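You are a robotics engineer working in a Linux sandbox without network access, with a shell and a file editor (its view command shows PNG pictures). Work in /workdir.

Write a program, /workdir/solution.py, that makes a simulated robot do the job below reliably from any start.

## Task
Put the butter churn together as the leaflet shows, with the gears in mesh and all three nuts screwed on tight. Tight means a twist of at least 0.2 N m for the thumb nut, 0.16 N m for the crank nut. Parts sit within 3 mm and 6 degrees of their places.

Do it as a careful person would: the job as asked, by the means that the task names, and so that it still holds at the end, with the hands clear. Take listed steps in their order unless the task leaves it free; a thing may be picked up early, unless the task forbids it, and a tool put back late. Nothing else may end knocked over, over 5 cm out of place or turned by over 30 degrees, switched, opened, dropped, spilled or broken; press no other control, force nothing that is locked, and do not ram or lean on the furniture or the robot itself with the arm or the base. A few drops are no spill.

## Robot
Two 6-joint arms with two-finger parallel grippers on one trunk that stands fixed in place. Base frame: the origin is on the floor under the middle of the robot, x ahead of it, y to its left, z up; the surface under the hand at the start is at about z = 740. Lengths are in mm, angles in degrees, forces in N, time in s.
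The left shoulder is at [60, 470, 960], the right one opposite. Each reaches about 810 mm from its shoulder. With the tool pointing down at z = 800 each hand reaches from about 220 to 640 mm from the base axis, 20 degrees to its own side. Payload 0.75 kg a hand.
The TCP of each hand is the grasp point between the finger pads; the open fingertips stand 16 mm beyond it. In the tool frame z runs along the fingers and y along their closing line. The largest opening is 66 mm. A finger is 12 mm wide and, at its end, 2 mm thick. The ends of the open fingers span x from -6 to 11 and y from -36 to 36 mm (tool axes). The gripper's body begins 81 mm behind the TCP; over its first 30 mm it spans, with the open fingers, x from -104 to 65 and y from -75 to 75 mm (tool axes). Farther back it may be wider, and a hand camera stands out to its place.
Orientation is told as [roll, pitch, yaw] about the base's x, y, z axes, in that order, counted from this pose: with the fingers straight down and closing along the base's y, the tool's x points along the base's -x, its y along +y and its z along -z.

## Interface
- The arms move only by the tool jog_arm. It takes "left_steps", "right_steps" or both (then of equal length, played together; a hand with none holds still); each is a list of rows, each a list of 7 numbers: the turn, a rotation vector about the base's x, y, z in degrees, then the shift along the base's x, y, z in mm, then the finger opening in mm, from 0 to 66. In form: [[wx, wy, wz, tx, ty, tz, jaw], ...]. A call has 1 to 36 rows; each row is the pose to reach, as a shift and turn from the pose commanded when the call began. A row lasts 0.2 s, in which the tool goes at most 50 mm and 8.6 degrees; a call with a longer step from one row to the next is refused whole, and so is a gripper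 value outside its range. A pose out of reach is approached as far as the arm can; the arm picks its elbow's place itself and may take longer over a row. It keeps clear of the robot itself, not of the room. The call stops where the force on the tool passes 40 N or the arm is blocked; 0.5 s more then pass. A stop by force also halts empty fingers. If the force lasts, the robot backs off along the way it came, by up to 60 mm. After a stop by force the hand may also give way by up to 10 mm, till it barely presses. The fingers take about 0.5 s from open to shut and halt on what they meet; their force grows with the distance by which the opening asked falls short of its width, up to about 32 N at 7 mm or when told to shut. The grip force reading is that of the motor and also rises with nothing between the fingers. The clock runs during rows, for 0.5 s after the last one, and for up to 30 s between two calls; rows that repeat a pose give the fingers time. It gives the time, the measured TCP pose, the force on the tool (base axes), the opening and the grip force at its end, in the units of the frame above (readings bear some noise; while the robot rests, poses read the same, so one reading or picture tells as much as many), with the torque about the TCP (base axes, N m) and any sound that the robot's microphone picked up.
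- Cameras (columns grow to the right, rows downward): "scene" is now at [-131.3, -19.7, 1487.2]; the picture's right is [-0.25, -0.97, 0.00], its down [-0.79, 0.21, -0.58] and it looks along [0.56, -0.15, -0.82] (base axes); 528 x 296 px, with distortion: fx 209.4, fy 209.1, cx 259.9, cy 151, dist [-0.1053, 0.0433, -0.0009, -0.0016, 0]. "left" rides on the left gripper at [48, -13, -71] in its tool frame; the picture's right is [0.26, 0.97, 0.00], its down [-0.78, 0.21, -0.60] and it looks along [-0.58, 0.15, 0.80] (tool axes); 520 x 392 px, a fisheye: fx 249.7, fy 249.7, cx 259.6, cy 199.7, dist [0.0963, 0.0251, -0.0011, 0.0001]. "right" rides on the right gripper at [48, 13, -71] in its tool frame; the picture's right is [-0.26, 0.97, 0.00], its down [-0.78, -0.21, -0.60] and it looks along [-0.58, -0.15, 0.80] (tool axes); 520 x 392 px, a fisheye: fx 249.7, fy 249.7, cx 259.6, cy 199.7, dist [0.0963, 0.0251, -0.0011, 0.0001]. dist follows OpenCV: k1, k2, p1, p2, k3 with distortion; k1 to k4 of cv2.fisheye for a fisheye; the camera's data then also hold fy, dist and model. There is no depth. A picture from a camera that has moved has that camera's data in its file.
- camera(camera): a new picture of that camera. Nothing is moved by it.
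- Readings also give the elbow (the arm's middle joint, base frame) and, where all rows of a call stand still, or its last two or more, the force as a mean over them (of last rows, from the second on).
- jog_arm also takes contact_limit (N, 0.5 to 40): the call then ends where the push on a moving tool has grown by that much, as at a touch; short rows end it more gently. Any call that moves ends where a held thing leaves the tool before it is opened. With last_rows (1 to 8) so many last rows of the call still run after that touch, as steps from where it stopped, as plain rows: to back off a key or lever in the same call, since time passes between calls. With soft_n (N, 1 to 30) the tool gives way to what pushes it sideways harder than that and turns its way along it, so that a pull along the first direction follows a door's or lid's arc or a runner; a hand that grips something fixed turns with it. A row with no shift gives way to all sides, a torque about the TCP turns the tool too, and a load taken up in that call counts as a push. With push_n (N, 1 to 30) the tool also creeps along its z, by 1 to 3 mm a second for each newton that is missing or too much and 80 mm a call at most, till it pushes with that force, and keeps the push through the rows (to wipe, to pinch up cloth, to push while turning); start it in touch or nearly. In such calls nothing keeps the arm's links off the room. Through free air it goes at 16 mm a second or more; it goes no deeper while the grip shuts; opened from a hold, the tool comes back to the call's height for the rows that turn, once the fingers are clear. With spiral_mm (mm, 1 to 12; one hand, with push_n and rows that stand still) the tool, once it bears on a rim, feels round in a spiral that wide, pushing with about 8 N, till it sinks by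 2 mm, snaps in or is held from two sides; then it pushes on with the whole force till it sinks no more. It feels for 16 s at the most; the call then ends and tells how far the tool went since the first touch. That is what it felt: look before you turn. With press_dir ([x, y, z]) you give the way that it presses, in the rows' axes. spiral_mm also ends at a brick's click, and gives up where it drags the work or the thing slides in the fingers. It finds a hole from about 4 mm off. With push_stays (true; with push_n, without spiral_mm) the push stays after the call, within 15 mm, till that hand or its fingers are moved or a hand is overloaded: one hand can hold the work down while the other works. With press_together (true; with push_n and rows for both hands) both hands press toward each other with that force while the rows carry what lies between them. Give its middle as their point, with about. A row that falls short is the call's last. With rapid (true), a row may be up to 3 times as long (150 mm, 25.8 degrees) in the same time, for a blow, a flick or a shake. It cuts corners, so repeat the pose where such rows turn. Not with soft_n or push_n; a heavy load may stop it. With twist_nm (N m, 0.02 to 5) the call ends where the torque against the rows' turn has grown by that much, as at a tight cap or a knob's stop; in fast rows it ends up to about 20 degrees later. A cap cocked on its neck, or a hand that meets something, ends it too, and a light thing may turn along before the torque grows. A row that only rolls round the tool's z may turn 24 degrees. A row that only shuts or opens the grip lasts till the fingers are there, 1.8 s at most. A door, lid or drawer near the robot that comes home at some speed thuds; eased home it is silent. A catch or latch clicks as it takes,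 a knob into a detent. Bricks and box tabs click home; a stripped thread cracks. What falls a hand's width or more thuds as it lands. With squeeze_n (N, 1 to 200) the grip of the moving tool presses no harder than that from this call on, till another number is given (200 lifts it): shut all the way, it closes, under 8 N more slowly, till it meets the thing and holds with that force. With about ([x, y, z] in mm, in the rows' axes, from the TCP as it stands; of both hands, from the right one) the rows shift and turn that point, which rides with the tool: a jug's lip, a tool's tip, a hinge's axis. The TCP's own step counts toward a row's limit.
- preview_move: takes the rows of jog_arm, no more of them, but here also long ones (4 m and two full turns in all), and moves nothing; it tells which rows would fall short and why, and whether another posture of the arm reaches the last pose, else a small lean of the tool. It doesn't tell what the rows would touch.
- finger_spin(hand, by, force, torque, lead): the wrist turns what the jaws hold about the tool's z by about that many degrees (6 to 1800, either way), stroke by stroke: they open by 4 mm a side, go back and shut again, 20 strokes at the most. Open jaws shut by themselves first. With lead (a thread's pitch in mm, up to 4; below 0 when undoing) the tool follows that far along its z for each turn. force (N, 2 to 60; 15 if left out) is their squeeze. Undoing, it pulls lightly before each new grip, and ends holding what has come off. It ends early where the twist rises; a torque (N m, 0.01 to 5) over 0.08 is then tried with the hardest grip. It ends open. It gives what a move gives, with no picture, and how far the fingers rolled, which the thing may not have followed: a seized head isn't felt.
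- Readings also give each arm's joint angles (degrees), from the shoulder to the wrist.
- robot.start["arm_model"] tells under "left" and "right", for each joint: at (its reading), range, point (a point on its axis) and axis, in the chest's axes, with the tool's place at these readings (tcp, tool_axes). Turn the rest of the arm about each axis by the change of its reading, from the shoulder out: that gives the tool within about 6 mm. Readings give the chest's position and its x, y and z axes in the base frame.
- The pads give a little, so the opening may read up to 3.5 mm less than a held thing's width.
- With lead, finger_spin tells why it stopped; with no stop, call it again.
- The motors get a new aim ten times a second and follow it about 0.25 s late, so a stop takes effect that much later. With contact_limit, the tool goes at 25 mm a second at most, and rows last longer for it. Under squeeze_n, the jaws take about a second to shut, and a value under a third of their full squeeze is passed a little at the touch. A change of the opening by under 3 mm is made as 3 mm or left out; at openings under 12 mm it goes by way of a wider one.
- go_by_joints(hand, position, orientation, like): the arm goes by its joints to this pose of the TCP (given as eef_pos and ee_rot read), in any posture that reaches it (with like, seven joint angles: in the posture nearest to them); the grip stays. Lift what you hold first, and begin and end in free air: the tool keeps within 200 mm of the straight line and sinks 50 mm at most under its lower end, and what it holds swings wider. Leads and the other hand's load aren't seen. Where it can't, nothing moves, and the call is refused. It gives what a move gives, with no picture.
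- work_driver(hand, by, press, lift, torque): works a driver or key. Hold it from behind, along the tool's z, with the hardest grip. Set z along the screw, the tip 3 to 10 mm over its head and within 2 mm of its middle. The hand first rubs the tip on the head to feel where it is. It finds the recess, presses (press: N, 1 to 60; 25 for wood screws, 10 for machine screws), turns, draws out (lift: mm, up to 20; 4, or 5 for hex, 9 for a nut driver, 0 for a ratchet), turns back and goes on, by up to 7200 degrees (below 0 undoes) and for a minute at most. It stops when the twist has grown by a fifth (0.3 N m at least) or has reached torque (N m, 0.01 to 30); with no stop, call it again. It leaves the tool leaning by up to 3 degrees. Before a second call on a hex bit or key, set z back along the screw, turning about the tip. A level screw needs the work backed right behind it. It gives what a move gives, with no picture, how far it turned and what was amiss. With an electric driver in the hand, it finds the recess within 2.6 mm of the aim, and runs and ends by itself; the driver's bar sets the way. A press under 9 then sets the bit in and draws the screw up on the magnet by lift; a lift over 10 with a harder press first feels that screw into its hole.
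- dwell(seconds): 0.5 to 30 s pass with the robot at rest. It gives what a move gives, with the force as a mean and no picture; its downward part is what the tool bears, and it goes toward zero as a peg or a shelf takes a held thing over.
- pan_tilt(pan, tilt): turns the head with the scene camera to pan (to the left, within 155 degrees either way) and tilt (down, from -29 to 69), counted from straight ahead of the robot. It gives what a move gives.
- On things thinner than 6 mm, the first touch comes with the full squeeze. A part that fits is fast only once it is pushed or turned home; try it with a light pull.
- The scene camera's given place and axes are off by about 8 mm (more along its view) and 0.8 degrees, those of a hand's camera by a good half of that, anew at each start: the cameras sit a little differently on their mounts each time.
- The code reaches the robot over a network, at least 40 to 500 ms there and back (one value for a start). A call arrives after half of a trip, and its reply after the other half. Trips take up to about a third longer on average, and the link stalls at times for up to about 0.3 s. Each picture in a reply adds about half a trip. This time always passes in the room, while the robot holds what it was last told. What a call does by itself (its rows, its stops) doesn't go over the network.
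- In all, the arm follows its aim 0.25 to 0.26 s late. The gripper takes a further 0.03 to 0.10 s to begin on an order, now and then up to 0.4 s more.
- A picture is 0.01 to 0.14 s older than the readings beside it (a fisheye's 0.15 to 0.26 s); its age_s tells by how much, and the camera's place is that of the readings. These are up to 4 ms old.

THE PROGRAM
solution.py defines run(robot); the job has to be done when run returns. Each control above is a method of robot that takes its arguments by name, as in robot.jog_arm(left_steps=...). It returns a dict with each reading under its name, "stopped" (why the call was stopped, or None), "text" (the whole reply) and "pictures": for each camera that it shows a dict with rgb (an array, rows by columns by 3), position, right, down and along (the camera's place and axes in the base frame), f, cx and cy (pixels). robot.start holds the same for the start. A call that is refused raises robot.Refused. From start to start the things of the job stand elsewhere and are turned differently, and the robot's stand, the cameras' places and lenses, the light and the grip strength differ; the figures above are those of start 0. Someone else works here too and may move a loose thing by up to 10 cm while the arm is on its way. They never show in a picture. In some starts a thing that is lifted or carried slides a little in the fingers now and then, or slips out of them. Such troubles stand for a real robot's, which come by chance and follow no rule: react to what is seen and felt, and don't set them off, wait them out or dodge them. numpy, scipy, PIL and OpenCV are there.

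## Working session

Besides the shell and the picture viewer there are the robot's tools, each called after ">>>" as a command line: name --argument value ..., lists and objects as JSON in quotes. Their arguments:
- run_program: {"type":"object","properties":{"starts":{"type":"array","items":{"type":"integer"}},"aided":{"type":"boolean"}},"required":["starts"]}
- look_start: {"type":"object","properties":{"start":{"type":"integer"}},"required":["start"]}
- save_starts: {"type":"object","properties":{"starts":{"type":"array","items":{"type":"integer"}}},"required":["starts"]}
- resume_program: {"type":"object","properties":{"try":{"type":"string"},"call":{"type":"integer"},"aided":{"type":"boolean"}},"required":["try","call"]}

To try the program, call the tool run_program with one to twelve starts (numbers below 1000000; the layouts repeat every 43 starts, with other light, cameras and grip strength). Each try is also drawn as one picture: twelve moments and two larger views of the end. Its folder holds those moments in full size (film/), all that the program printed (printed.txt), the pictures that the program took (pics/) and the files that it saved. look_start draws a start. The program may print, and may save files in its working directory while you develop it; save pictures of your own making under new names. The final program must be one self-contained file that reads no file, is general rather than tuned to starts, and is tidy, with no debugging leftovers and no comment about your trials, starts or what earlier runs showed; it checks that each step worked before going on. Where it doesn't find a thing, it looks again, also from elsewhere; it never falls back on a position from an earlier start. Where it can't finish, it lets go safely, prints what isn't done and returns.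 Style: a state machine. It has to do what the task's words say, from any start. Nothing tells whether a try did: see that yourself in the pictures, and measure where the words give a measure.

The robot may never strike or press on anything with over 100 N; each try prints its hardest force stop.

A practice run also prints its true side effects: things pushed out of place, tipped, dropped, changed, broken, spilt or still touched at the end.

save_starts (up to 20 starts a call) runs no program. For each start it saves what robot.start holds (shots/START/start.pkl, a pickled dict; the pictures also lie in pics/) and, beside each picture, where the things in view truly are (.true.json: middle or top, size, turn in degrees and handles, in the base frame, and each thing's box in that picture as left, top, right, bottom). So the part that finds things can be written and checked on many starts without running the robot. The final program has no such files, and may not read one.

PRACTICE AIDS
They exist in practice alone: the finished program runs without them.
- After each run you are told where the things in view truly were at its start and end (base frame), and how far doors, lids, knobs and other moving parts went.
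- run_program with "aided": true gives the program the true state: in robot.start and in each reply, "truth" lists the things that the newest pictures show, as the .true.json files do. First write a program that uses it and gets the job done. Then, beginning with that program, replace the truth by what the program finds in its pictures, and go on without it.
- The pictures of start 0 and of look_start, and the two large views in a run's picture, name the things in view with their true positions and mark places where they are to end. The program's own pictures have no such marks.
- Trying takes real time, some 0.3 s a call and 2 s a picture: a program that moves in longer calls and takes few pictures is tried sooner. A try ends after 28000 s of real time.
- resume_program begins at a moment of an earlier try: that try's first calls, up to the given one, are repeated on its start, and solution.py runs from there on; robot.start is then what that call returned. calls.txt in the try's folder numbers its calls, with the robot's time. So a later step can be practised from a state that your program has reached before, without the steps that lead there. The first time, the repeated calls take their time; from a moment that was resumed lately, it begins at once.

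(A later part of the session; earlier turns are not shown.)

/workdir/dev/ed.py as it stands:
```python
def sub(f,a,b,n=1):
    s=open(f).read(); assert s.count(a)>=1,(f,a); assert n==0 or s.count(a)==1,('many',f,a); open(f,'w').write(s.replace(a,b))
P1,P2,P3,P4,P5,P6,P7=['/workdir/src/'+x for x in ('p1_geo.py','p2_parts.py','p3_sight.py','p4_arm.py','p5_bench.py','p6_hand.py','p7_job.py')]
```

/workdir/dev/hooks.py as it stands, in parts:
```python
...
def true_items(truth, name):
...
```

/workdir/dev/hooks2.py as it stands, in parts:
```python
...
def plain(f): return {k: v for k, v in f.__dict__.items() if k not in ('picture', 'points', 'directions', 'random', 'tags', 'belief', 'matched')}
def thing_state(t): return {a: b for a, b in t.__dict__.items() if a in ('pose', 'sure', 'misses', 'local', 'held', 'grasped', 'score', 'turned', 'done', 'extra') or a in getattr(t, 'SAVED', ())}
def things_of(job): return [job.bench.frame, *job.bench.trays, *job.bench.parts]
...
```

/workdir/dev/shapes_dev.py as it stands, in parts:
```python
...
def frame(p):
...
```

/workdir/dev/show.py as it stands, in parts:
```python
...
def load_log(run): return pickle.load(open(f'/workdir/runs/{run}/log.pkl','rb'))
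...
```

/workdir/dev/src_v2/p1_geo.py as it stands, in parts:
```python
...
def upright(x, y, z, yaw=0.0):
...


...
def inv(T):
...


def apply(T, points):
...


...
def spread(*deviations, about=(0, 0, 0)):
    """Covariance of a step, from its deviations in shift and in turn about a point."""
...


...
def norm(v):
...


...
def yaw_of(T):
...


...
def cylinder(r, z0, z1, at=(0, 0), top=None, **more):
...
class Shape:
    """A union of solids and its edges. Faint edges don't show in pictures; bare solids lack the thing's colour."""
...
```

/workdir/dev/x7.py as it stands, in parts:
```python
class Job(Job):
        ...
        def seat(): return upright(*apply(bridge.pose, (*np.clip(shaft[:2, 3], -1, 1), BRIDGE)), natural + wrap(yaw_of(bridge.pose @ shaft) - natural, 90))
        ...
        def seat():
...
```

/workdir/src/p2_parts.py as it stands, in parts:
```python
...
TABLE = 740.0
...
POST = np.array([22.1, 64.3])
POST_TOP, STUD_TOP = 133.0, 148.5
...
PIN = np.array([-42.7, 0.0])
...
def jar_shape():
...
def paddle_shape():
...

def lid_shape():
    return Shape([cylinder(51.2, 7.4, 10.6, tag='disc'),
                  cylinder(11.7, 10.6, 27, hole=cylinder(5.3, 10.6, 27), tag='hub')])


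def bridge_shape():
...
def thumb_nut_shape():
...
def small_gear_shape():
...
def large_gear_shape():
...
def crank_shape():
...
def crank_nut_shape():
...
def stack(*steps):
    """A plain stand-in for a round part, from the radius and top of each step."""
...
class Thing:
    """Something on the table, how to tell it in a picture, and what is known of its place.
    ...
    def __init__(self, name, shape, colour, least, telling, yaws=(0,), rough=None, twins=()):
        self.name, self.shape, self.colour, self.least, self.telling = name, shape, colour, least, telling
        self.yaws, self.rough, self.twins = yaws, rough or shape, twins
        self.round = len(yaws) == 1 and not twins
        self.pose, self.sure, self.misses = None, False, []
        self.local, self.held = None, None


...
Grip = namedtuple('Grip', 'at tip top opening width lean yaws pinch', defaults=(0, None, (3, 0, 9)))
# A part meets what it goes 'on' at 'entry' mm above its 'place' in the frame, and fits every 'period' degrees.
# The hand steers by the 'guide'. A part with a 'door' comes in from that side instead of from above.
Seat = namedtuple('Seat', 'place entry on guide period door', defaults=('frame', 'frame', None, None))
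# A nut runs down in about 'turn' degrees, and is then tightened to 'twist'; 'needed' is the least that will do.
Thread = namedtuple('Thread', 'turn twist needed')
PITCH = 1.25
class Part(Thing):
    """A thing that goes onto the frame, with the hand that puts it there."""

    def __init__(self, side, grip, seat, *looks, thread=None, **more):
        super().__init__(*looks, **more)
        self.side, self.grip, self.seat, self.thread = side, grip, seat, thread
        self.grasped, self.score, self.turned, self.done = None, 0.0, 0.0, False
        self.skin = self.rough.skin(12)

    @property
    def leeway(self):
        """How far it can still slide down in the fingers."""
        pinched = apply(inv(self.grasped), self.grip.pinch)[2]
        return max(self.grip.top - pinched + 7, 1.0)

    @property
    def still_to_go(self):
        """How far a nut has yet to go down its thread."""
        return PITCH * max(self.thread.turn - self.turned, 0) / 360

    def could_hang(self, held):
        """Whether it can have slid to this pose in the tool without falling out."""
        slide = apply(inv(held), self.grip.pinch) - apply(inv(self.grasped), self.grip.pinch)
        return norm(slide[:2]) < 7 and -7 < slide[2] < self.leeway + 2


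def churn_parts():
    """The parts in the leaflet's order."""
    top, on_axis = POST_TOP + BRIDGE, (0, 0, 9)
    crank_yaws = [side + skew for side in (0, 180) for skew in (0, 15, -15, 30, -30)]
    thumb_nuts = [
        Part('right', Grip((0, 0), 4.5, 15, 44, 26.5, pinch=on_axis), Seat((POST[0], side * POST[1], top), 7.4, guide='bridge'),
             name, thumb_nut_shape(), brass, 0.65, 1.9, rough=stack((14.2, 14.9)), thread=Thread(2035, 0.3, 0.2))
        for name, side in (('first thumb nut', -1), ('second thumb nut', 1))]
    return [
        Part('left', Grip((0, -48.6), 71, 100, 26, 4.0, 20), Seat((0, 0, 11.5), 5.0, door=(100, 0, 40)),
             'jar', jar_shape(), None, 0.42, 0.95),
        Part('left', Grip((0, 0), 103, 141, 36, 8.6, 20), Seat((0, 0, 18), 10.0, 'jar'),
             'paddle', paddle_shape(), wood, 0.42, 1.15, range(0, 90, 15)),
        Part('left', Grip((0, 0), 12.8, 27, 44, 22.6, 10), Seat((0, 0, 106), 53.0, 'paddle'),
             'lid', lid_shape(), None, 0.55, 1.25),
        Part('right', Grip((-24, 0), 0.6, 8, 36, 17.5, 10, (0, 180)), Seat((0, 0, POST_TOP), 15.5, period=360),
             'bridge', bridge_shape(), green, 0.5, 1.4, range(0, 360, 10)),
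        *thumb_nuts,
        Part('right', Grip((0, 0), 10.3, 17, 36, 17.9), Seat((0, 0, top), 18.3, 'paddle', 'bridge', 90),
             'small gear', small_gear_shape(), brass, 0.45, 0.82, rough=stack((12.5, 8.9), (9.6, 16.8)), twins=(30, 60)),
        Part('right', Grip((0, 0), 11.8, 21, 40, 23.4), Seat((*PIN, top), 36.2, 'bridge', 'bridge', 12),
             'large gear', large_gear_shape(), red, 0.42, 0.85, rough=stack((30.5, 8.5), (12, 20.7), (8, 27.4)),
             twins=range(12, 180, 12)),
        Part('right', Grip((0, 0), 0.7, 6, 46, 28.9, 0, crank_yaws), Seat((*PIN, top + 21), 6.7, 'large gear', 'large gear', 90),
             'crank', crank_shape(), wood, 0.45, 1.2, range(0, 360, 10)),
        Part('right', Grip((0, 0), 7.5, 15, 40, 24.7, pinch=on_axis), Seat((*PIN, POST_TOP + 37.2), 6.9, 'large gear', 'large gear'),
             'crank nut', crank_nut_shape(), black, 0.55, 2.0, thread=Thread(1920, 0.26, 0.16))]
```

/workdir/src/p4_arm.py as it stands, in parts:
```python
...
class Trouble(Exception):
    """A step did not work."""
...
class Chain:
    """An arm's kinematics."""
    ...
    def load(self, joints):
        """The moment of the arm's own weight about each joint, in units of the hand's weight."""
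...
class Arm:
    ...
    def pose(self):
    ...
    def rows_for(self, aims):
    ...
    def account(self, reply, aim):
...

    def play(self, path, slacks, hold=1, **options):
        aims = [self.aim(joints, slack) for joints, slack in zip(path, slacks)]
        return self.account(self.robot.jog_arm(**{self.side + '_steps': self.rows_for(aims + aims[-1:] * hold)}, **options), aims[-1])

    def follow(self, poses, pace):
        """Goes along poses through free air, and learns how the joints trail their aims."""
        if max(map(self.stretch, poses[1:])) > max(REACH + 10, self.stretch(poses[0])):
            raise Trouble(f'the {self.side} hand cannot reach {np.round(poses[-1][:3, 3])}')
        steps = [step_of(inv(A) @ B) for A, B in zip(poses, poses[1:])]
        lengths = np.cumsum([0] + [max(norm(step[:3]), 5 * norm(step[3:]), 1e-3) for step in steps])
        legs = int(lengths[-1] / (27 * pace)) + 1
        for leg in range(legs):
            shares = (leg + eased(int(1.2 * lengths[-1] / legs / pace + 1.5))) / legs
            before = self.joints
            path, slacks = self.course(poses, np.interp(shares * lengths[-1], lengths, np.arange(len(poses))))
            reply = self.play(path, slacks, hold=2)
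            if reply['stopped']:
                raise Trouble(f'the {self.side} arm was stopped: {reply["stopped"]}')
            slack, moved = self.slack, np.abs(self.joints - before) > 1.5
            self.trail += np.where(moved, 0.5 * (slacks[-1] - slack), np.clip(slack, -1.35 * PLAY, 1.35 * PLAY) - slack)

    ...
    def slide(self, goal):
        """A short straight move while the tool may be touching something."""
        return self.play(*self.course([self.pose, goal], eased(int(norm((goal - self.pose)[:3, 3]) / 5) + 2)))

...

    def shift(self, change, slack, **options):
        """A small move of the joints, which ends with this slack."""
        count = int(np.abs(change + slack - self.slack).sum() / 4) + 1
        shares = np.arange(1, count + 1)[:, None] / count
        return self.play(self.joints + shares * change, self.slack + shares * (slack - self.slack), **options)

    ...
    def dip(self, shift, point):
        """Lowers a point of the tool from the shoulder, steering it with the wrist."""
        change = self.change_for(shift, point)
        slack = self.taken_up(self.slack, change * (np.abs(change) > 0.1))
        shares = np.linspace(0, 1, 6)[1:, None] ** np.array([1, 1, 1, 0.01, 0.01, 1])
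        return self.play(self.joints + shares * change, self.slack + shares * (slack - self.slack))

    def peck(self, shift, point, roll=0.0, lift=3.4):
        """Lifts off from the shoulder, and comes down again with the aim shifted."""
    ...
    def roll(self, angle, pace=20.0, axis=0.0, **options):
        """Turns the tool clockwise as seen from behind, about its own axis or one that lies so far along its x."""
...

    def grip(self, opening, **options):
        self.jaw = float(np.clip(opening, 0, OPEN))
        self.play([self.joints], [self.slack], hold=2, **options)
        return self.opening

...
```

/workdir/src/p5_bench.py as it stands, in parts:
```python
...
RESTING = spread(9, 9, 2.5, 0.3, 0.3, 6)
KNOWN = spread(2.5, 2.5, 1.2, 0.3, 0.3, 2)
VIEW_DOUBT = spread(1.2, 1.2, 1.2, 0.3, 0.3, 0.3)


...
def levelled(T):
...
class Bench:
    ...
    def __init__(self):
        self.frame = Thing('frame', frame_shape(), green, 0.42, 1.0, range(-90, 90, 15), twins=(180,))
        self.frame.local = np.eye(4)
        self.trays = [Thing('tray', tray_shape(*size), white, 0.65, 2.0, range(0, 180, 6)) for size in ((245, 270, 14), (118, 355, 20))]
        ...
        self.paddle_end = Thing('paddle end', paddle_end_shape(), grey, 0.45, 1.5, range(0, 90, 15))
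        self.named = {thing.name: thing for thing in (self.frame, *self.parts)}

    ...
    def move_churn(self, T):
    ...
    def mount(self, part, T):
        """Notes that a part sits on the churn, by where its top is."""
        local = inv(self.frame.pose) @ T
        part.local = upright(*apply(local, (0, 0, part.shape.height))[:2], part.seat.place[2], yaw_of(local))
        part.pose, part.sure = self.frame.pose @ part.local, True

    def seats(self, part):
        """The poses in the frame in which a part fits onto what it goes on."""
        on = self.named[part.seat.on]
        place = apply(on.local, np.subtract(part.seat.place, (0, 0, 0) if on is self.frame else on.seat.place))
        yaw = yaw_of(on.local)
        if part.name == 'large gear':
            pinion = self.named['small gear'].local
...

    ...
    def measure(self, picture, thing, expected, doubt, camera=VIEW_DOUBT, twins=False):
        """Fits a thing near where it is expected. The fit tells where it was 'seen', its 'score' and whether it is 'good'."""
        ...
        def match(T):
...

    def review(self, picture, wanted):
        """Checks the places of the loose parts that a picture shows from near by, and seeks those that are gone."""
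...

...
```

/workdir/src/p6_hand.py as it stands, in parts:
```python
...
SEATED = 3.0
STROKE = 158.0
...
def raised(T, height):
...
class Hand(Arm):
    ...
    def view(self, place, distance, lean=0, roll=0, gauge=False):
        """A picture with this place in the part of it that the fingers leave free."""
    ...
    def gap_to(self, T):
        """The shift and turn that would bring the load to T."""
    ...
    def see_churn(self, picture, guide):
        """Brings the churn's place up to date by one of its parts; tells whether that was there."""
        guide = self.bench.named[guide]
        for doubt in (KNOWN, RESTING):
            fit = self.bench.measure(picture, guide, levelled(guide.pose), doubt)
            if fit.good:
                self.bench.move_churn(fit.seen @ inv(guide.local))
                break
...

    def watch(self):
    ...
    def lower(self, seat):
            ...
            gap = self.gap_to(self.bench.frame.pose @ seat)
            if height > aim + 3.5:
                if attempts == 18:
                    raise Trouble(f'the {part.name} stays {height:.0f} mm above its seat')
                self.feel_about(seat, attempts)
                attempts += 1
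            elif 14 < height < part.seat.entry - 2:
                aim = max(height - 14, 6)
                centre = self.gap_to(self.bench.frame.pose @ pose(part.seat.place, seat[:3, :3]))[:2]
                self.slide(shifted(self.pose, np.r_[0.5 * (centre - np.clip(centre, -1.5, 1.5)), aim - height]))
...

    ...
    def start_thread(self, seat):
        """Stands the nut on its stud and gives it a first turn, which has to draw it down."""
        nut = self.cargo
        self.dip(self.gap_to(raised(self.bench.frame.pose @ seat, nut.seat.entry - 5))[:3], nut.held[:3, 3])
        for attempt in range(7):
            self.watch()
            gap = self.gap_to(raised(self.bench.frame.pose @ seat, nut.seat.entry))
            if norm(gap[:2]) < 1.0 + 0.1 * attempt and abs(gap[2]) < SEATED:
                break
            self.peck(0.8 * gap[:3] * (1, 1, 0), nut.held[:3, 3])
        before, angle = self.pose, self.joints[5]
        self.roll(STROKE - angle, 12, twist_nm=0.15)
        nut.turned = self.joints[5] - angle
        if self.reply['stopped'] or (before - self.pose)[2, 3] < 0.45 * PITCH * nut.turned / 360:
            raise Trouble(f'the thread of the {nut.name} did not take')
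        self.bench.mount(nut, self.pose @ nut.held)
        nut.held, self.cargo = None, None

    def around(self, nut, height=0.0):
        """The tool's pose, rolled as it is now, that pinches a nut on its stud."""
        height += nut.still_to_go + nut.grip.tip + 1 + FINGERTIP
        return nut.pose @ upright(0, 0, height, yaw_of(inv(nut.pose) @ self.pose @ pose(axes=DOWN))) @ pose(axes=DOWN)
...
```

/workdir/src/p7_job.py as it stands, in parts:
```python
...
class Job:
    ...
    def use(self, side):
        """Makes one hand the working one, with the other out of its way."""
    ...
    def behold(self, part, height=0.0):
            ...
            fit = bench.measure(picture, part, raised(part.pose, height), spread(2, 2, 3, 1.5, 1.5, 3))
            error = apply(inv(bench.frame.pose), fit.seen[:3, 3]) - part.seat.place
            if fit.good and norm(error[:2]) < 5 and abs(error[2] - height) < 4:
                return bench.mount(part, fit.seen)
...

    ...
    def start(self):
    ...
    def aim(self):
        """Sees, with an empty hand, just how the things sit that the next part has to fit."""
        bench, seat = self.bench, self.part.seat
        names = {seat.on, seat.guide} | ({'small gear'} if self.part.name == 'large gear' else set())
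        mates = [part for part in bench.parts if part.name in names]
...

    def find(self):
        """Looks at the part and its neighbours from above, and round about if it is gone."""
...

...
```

View /workdir/pics/m.png

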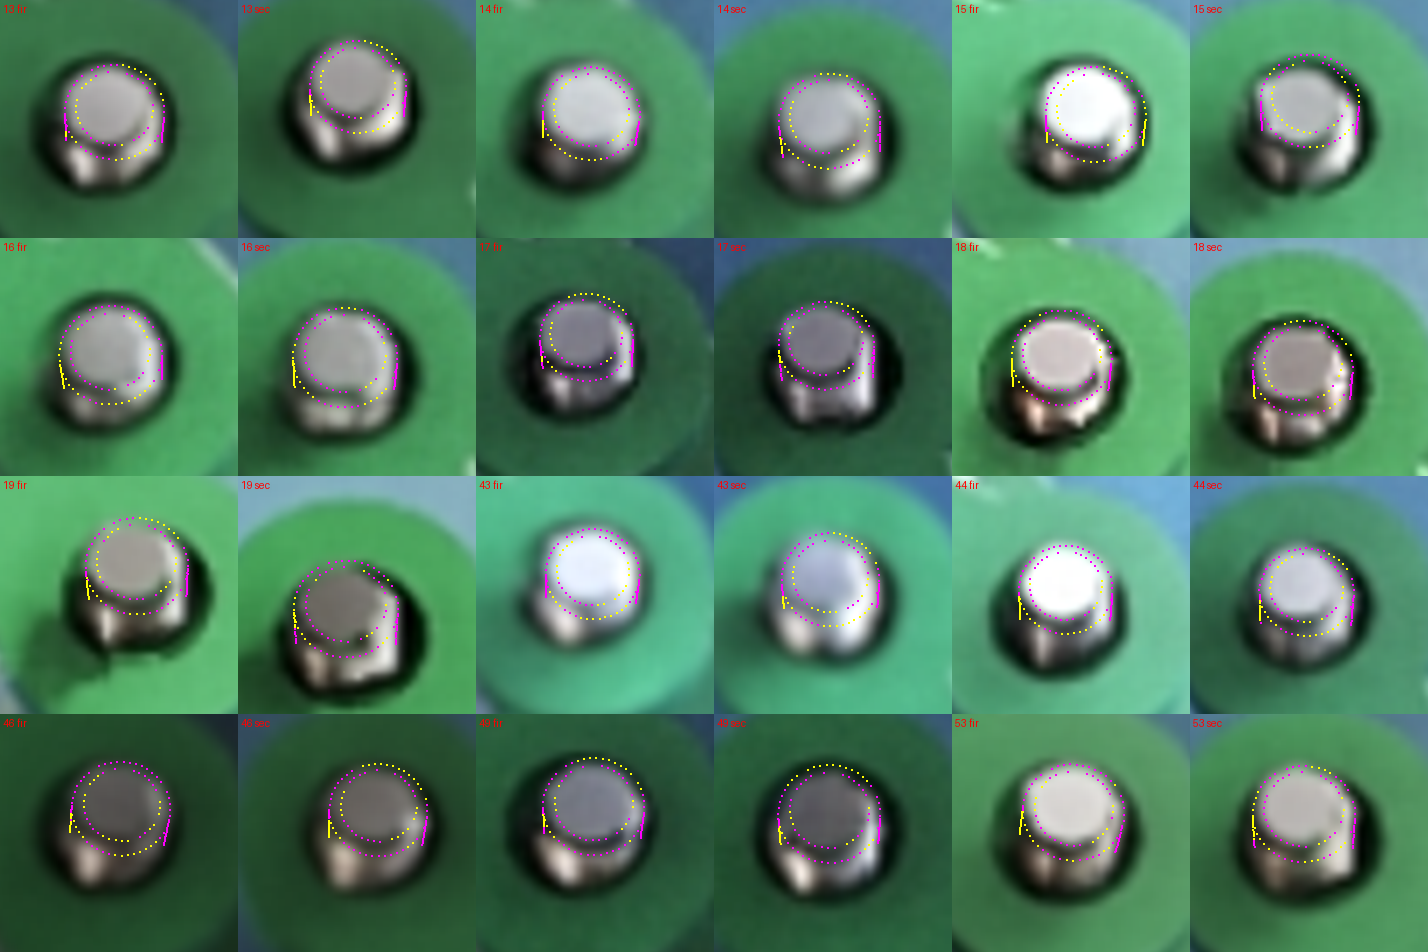

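```bash
cd /workdir/dev; rm -f ../pics/m.png; python3 t_stud2.py 3.1 a g | awk '{printf "%s | ", $0; if (NR%2==0) print ""}' | sed 's/old \[[^]]*\] //g'
```

```text
13 fir new [-0.3 -0.2 -0. ] 0.86 49 2.25 | 13 sec new [ 0.3 -0.2 -0. ] 0.86 49 2.11 | 
14 fir new [ 0.  -0.2  0. ] 0.80 49 2.25 | 14 sec new [-0.8 -0.1 -0. ] 0.80 49 2.24 | 
15 fir new [-0.4 -0.6 -0. ] 0.86 49 2.42 | 15 sec new [-0.9 -0.5 -0.1] 0.94 49 2.33 | 
16 fir new [-0.9 -0.6  0. ] 0.84 49 2.26 | 16 sec new [-0.6  0.2 -0. ] 0.86 49 2.27 | 
17 fir new [ 0.2 -0.3 -0.1] 0.94 49 2.29 | 17 sec new [-0.6  0.1 -0.1] 0.92 49 2.31 | 
18 fir new [-0.2 -0.1 -0.1] 0.88 49 2.52 | 18 sec new [-0.5 -0.6 -0.1] 0.94 49 2.37 | 
19 fir new [-0.5  0.8 -0. ] 0.94 49 2.32 | 19 sec new [-0.8  0.4 -0.1] 0.88 49 2.01 | 
43 fir new [-0.4  0.  -0. ] 0.82 49 1.94 | 43 sec new [-0.3  0.6  0. ] 0.78 49 1.87 | 
44 fir new [0.3 0.3 0. ] 0.92 49 2.32 | 44 sec new [-0.8 -0.4 -0.1] 0.84 49 2.22 | 
46 fir new [ 0.3  0.1 -0. ] 0.78 49 2.09 | 46 sec new [-0.  -0.1 -0.1] 0.90 49 2.18 | 
49 fir new [ 0.3 -0.5 -0.1] 0.90 49 2.28 | 49 sec new [-0.3 -1.2 -0.1] 0.80 49 2.05 | 
53 fir new [-0.1  0.1 -0. ] 0.94 49 2.58 | 53 sec new [-0.5  0.4 -0. ] 0.84 49 2.33 | 
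```

View /workdir/pics/m.png

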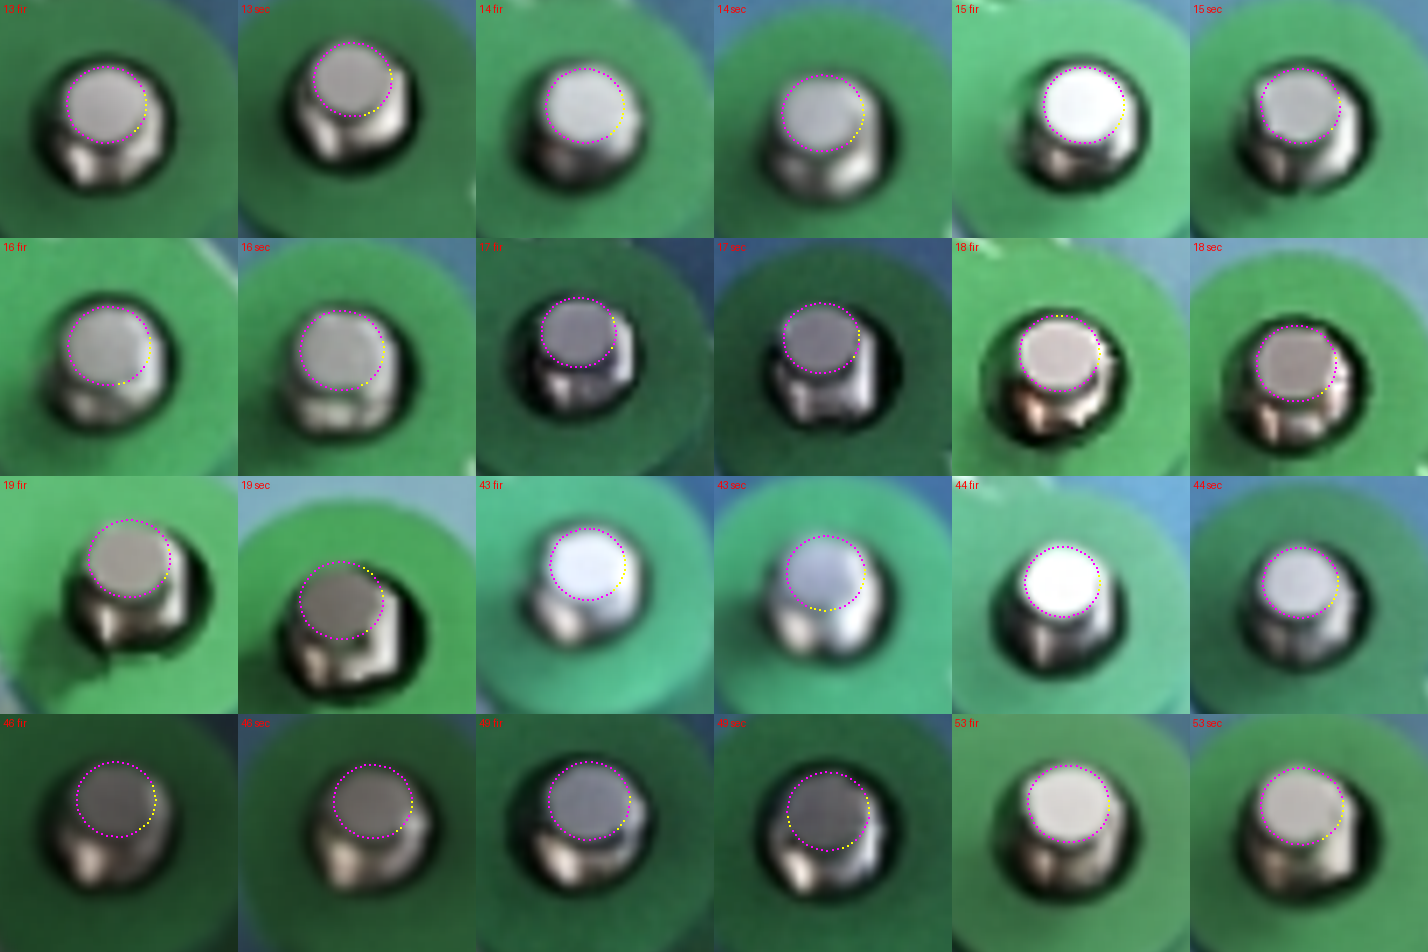

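```bash
cd /workdir/dev; cat > t_slip.py <<'E'
from show import *
import re,glob
exec(open('hooks.py').read())
tot=0
for d in sorted(sum([glob.glob(f'/workdir/runs/{r}_start*') for r in sys.argv[1:]],[])):
    run=os.path.basename(d)
    if not os.path.exists(d+'/out.txt'): continue
    tot+=1
    txt=open(d+'/out.txt').read().split('\n')
    for i,l in enumerate(txt):
        m=re.match(r'(\w+): the (.*) slipped out',l)
        if m:
            n=int(re.match(r'== (\d+)',[x for x in txt[i:] if x.startswith('==')][0]).group(1)); L=load_log(run)['log']
            side=l.split()[-2]; e=[e for e in L if e['n']==n][0]; o=[]
            for e2 in L:
                if n<=e2['n']<=n+12 and e2['name']=='camera':
                    o=[(t['centre'],t['tilt']) for t in true_items(e2['rep'].get('truth') or [],m.group(2))]
                    if o: break
            print(run,n,m.group(1),m.group(2),np.round(e['rep'][side+'_eef_pos']),o)
print(tot)
E
python3 t_slip.py 024 025 026 027 028 029 030 031 2>&1 | cut -c1-200
```

```text
026_start15 176 put_on paddle [510. 292. 922.] [([532.0, 337.0, 817.0], 0)]
028_start7 195 put_on lid [480. 190. 865.] [([506.0, 231.0, 762.0], 13)]
028_start8 109 pick jar [558. 109. 872.] [([586.0, 150.0, 796.0], 0)]
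028_start8 126 pick jar [563. 100. 873.] [([585.0, 150.0, 796.0], 0)]
031_start13 190 put_on lid [452. 156. 876.] [([475.0, 197.0, 753.0], 0)]
41
```

```bash
cd /workdir/dev; rm -rf src_v3; cp -r ../src src_v3; cat > x8.py <<'E'
from ed import *
# --- place moves from Seat to Thing
sub(P2,'''def lid_shape():''','''def stud_end_shape():
    return Shape([cylinder(3.1, 7.5, 7.8, tag='end')], 0.4, faint=('end foot', 'end side'))


def lid_shape():''')
sub(P2,'''        self.local, self.held = None, None
''','''        self.local, self.held, self.place = None, None, np.zeros(3)
''')
sub(P2,'''# A part meets what it goes 'on' at 'entry' mm above its 'place' in the frame, and fits every 'period' degrees.''',
'''# A part meets what it goes 'on' at 'entry' mm above its place, and fits every 'period' degrees.''')
sub(P2,"'Seat', 'place entry on","'Seat', 'entry on")
sub(P2,'''    """A thing that goes onto the frame, with the hand that puts it there."""

    def __init__(self, side, grip, seat, *looks, thread=None, **more):
        super().__init__(*looks, **more)
        self.side, self.grip, self.seat, self.thread = side, grip, seat, thread
''','''    """A thing that goes to a place in the frame, with the hand that puts it there."""

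    def __init__(self, *looks, side, grip, place, seat, thread=None, **more):
        super().__init__(*looks, **more)
        self.side, self.grip, self.place, self.seat, self.thread = side, grip, np.array(place, float), seat, thread
''')
s=open(P2).read(); i=s.index("    thumb_nuts = [\n")
s=s[:i]+'''    thumb_nuts = [
        Part(name, thumb_nut_shape(), brass, 0.55, 1.9, rough=stack((14.2, 14.9)),
             side='right', grip=Grip((0, 0), 4.5, 15, 44, 26.5, pinch=on_axis),
             place=(POST[0], side * POST[1], top), seat=Seat(7.4, 'bridge', 'bridge'), thread=Thread(2035, 0.3, 0.2))
        for name, side in (('first thumb nut', -1), ('second thumb nut', 1))]
    return [
        Part('jar', jar_shape(), None, 0.42, 0.95,
             side='left', grip=Grip((0, -48.6), 71, 100, 26, 4.0, 20),
             place=(0, 0, 11.5), seat=Seat(5.0, door=(100, 0, 40))),
        Part('paddle', paddle_shape(), wood, 0.42, 1.15, range(0, 90, 15),
             side='left', grip=Grip((0, 0), 103, 141, 36, 8.6, 20),
             place=(0, 0, 18), seat=Seat(10.0, 'jar')),
        Part('lid', lid_shape(), None, 0.55, 1.25,
             side='left', grip=Grip((0, 0), 12.8, 27, 44, 22.6, 10),
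             place=(0, 0, 106), seat=Seat(53.0, 'paddle')),
        Part('bridge', bridge_shape(), green, 0.5, 1.4, range(0, 360, 10),
             side='right', grip=Grip((-24, 0), 0.6, 8, 36, 17.5, 10, (0, 180)),
             place=(0, 0, POST_TOP), seat=Seat(15.5, period=360)),
        *thumb_nuts,
        Part('small gear', small_gear_shape(), brass, 0.45, 0.82, rough=stack((12.5, 8.9), (9.6, 16.8)), twins=(30, 60),
             side='right', grip=Grip((0, 0), 11.3, 17, 36, 17.9),
             place=(0, 0, top), seat=Seat(18.3, 'paddle', 'bridge', 90)),
        Part('large gear', large_gear_shape(), red, 0.42, 0.85, rough=stack((30.5, 8.5), (12, 20.7), (8, 27.4)),
             twins=range(12, 180, 12), side='right', grip=Grip((0, 0), 11.8, 21, 40, 23.4),
             place=(*PIN, top), seat=Seat(36.2, 'bridge', 'bridge', 12)),
        Part('crank', crank_shape(), wood, 0.45, 1.2, range(0, 360, 10),
             side='right', grip=Grip((0, 0), 0.7, 6, 46, 28.9, 0, crank_yaws),
             place=(*PIN, top + 21), seat=Seat(6.7, 'large gear', 'large gear', 90)),
        Part('crank nut', crank_nut_shape(), black, 0.55, 2.0,
             side='right', grip=Grip((0, 0), 7.5, 15, 40, 24.7, pinch=on_axis),
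             place=(*PIN, POST_TOP + 37.2), seat=Seat(6.9, 'large gear', 'large gear'), thread=Thread(1920, 0.26, 0.16))]
'''
open(P2,'w').write(s)
sub(P5,"part.seat.place[2], yaw_of(local))","part.place[2], yaw_of(local))")
sub(P5,"        place = apply(on.local, np.subtract(part.seat.place, (0, 0, 0) if on is self.frame else on.seat.place))\n        yaw = yaw_of(on.local)\n",
"        place, yaw = apply(on.local, part.place - on.place), yaw_of(on.local)\n")
sub(P5,"        self.named = {","        self.stud_end = Thing('stud end', stud_end_shape(), grey, 0.55, 1.5)\n        self.named = {")
sub(P6,"pose(part.seat.place, seat[:3, :3])","pose(part.place, seat[:3, :3])")
sub(P7,"- part.seat.place\n","- part.place\n")
sub(P5,"VIEW_DOUBT = spread(1.2, 1.2, 1.2, 0.3, 0.3, 0.3)\n","""END_DOUBT = spread(1.4, 1.4, 0.4, 0.05, 0.05, 6)
VIEW_DOUBT = spread(1.2, 1.2, 1.2, 0.3, 0.3, 0.3)
""")
sub(P5,'''    def review(self, picture, wanted):''','''    def remount(self, picture, part, guide):
        """Sees just how a part sits on the churn. Of the paddle only the end shows, once the bridge is on."""
        if part.name != 'paddle':
            fit = self.measure(picture, part, part.pose, spread(1.5, 1.5, 1, 0.3, 0.3, 3), twins=True)
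        elif self.named['bridge'].done:
            fit = self.measure(picture, self.paddle_end, part.pose, END_DOUBT, VIEW_DOUBT / 100)
        else:
            fit = self.measure(picture, part, part.pose, spread(1.5, 1.5, 1, 1.5, 1.5, 12))
        if fit.good:
            self.mount(part, fit.seen)
            if part.name == guide:
                self.move_churn(fit.seen @ inv(part.local))

    def find_stud(self, picture, nut):
        """Moves a thumb nut's place from the middle of the bridge's eye to where the stud is."""
        bridge = self.named['bridge']
        fit = self.measure(picture, self.stud_end, self.frame.pose @ self.seats(nut)[0], END_DOUBT, VIEW_DOUBT / 100)
        if fit.good:
            nut.place[:2] = (apply(inv(bridge.pose), fit.seen[:3, 3]) + bridge.place)[:2]

    def review(self, picture, wanted):''')
s=open(P7).read(); i=s.index("        bench, seat = self.bench, self.part.seat\n"); j=s.index("    def find(self):")
s=s[:i]+'''        bench, part, seat = self.bench, self.part, self.part.seat
        names = [seat.guide, seat.on] + ['small gear'] * (part.name == 'large gear')
        mates = [bench.named[name] for name in dict.fromkeys(names) if name != 'frame']
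        if mates:
            hand = self.use(part.side)
            picture = hand.view(apply(bench.frame.pose, (*part.place[:2], STUD_TOP)), 140)
            if not hand.see_churn(picture, 'frame') and not hand.see_churn(picture, seat.guide):
                bench.frame.sure = False
                raise Trouble('the churn is not where it was')
            for mate in mates:
                bench.remount(picture, mate, seat.guide)
            if part.thread and seat.on == 'bridge':
                bench.find_stud(picture, part)
        return self.find

'''+s[j:]
open(P7,'w').write(s)
# --- guide's height no longer drifts
sub(P6,'''        guide = self.bench.named[guide]
        for doubt in (KNOWN, RESTING):
            fit = self.bench.measure(picture, guide, levelled(guide.pose), doubt)
''','''        guide = self.bench.named[guide]
        expected = upright(*guide.pose[:2, 3], TABLE + guide.place[2], yaw_of(guide.pose))
        for doubt in (KNOWN, RESTING):
            fit = self.bench.measure(picture, guide, expected, doubt)
''')
# --- stops
sub(P4,'''        return self.account(self.robot.jog_arm(**{self.side + '_steps': self.rows_for(aims + aims[-1:] * hold)}, **options), aims[-1])
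''','''        reply = self.account(self.robot.jog_arm(**{self.side + '_steps': self.rows_for(aims + aims[-1:] * hold)}), aims[-1])
        if reply['stopped']:
            raise Trouble(f'the {self.side} arm was stopped: {reply["stopped"]}')
''')
sub(P4,"def play(self, path, slacks, hold=1, **options):","def play(self, path, slacks, hold=1):")
sub(P4,'''            reply = self.play(path, slacks, hold=2)
            if reply['stopped']:
                raise Trouble(f'the {self.side} arm was stopped: {reply["stopped"]}')
''','''            self.play(path, slacks, hold=2)
''')
sub(P4,"return self.play(","self.play(",0)
sub(P4,"def shift(self, change, slack, **options):","def shift(self, change, slack):")
sub(P4,"self.slack + shares * (slack - self.slack), **options)","self.slack + shares * (slack - self.slack))")
sub(P4,"def grip(self, opening, **options):","def grip(self, opening):")
sub(P4,"hold=2, **options)","hold=2)")
# --- lowering
sub(P6,'''            if height > aim + 3.5:
                if attempts == 18:
''','''            if height > aim + 3.5:
                if part.seat.entry > 15 and height < min(SEATED + attempts / 2, 5.5):
                    break
                if attempts == 18:
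''')
# --- first turn of a nut
s=open(P6).read(); i=s.index("        nut = self.cargo\n        self.dip(self.gap_to(raised"); j=s.index("        self.bench.mount(nut, self.pose @ nut.held)")
s=s[:i]+'''        nut = self.cargo

        def off_stud():
            self.watch()
            return self.gap_to(raised(self.bench.frame.pose @ seat, nut.seat.entry))[:3]
        self.dip(self.gap_to(raised(self.bench.frame.pose @ seat, nut.seat.entry - 5))[:3], nut.held[:3, 3])
        for attempt in range(7):
            gap = off_stud()
            if norm(gap[:2]) < 1.2 + 0.1 * attempt and abs(gap[2]) < SEATED:
                break
            self.peck(0.8 * gap * (1, 1, 0), nut.held[:3, 3])
        before, angle = self.pose, self.joints[5]
        stopped = self.roll(STROKE - angle, 12, twist_nm=0.15)['stopped']
        nut.turned = self.joints[5] - angle
        drawn_down = (before - self.pose)[2, 3] > 0.45 * PITCH * nut.turned / 360
        if stopped or norm(off_stud()[:2]) > (3.2 if drawn_down else 1.8):
            self.roll(-nut.turned, 16)
            raise Trouble(f'the thread of the {nut.name} did not take')
'''+s[j:]
open(P6,'w').write(s)
sub(P6,'which has to draw it down."""','in which it has to stay there."""')
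E
python3 x8.py; grep -n "seat.place" ../src/* hooks*.py; python3 - <<'E'
from lib import *
st=pickle.load(open('/workdir/shots/0/start.pkl','rb')); c=Chain(st['arm_model']['right'],np.array(st['chest position'])); print(c.limits.T, c.points, c.hand)
E
sed -i "s/'turned', 'done', 'extra')/'turned', 'done', 'place')/; s/r = old(self, \*a, \*\*k); print(f\"  {N()} {_n}/r = old(self, *a, **k); r = self.reply; print(f\"  {N()} {_n}/" hooks2.py; grep -n "self.reply; print" hooks2.py | cut -c1-80; cat hooks.py | cut -c1-220
```

```text
[[-175. -104.    2. -175. -105. -175.]
 [ 175.   70.  178.  175.  126.  175.]] [[  60.  -470.   912. ]
 [  60.  -470.   960. ]
 [ 109.7 -436.4 1259.9]
 [ 274.7 -324.9 1241.8]
 [ 357.2 -269.2 1232.7]
 [ 355.4 -270.2 1128. ]] 199.73895463829788
67:        r = old(self, *a, **k); r = self.reply; print(f"  {N()} {_n} {np.roun
# ---------------------------------------------------------------- dev hooks
import pickle, time, traceback, base64, zlib, os
np.set_printoptions(suppress=True, linewidth=200, precision=2)
class Tap:
    """logs every call"""
    def __init__(s, robot, n=0):
        s.r = robot; s.start = robot.start; s.n = n; s.log = []; s.Refused = robot.Refused; s.truth = robot.start.get('truth'); s.time = robot.start.get('time_s')
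    def __getattr__(s, name):
        if name.startswith('__') or name == 'r': raise AttributeError(name)
        def call(**kw):
            s.n += 1
            rep = getattr(s.r, name)(**kw)
            s.log.append(dict(n=s.n, name=name, kw=kw, rep={k: v for k, v in rep.items() if k != 'pictures'}))
            if rep.get('truth'): s.truth = rep['truth']
            s.time = rep.get('time_s', s.time)
            return rep
        return call
    def __getstate__(s): return dict(n=s.n)
    def __setstate__(s, d): s.__dict__.update(d)
TRUE = {'frame': ('churn frame', (0.66, 0), 90), 'bridge': ('churn bridge', (-10, 0), 90), 'large gear': ('large gear', (0, 0), 90), 'small gear': ('small gear', (0, 0), 90),
        'first thumb nut': ('thumb nut', (0, 0), 0), 'second thumb nut': ('thumb nut', (0, 0), 0), 'crank nut': ('crank nut', (0, 0), 0), 'crank': ('crank', (3, 0), 0),
        'lid': ('churn lid', (0, 0), 0), 'jar': ('churn jar', (0, 0), 0), 'paddle': ('churn paddle', (0, 0), 0)}
def true_items(truth, name):
    return [t for t in (truth or []) if t['name'] == TRUE[name][0]]
def true_pose(truth, name, near=None):
    L = true_items(truth, name)
    if not L: return None
    t = L[-1] if name.startswith('second') else L[0]
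    if near is not None: t = min(L, key=lambda t: norm(np.array(t['centre']) - near))
    _, c, dy = TRUE[name]
    return upright(t['centre'][0], t['centre'][1], t['foot_top_z'][0], t['yaw'] + dy) @ pose((-c[0], -c[1], 0))
def brief(T): return f'({T[0,3]:.1f},{T[1,3]:.1f},{T[2,3]:.1f} yaw {yaw_of(T):.1f} tilt {tilt_of(T):.1f})'
def told(truth, name): return [(t['centre'][:2], t['foot_top_z'], t['yaw'], t['tilt']) for t in true_items(truth, name)]
def extra(r): return [l for l in r['text'].split('\n') if not l.startswith(('left_', 'right_', 'chest', 'head', 'time', 'left joints', 'right joints', 'stops so far'))]
```

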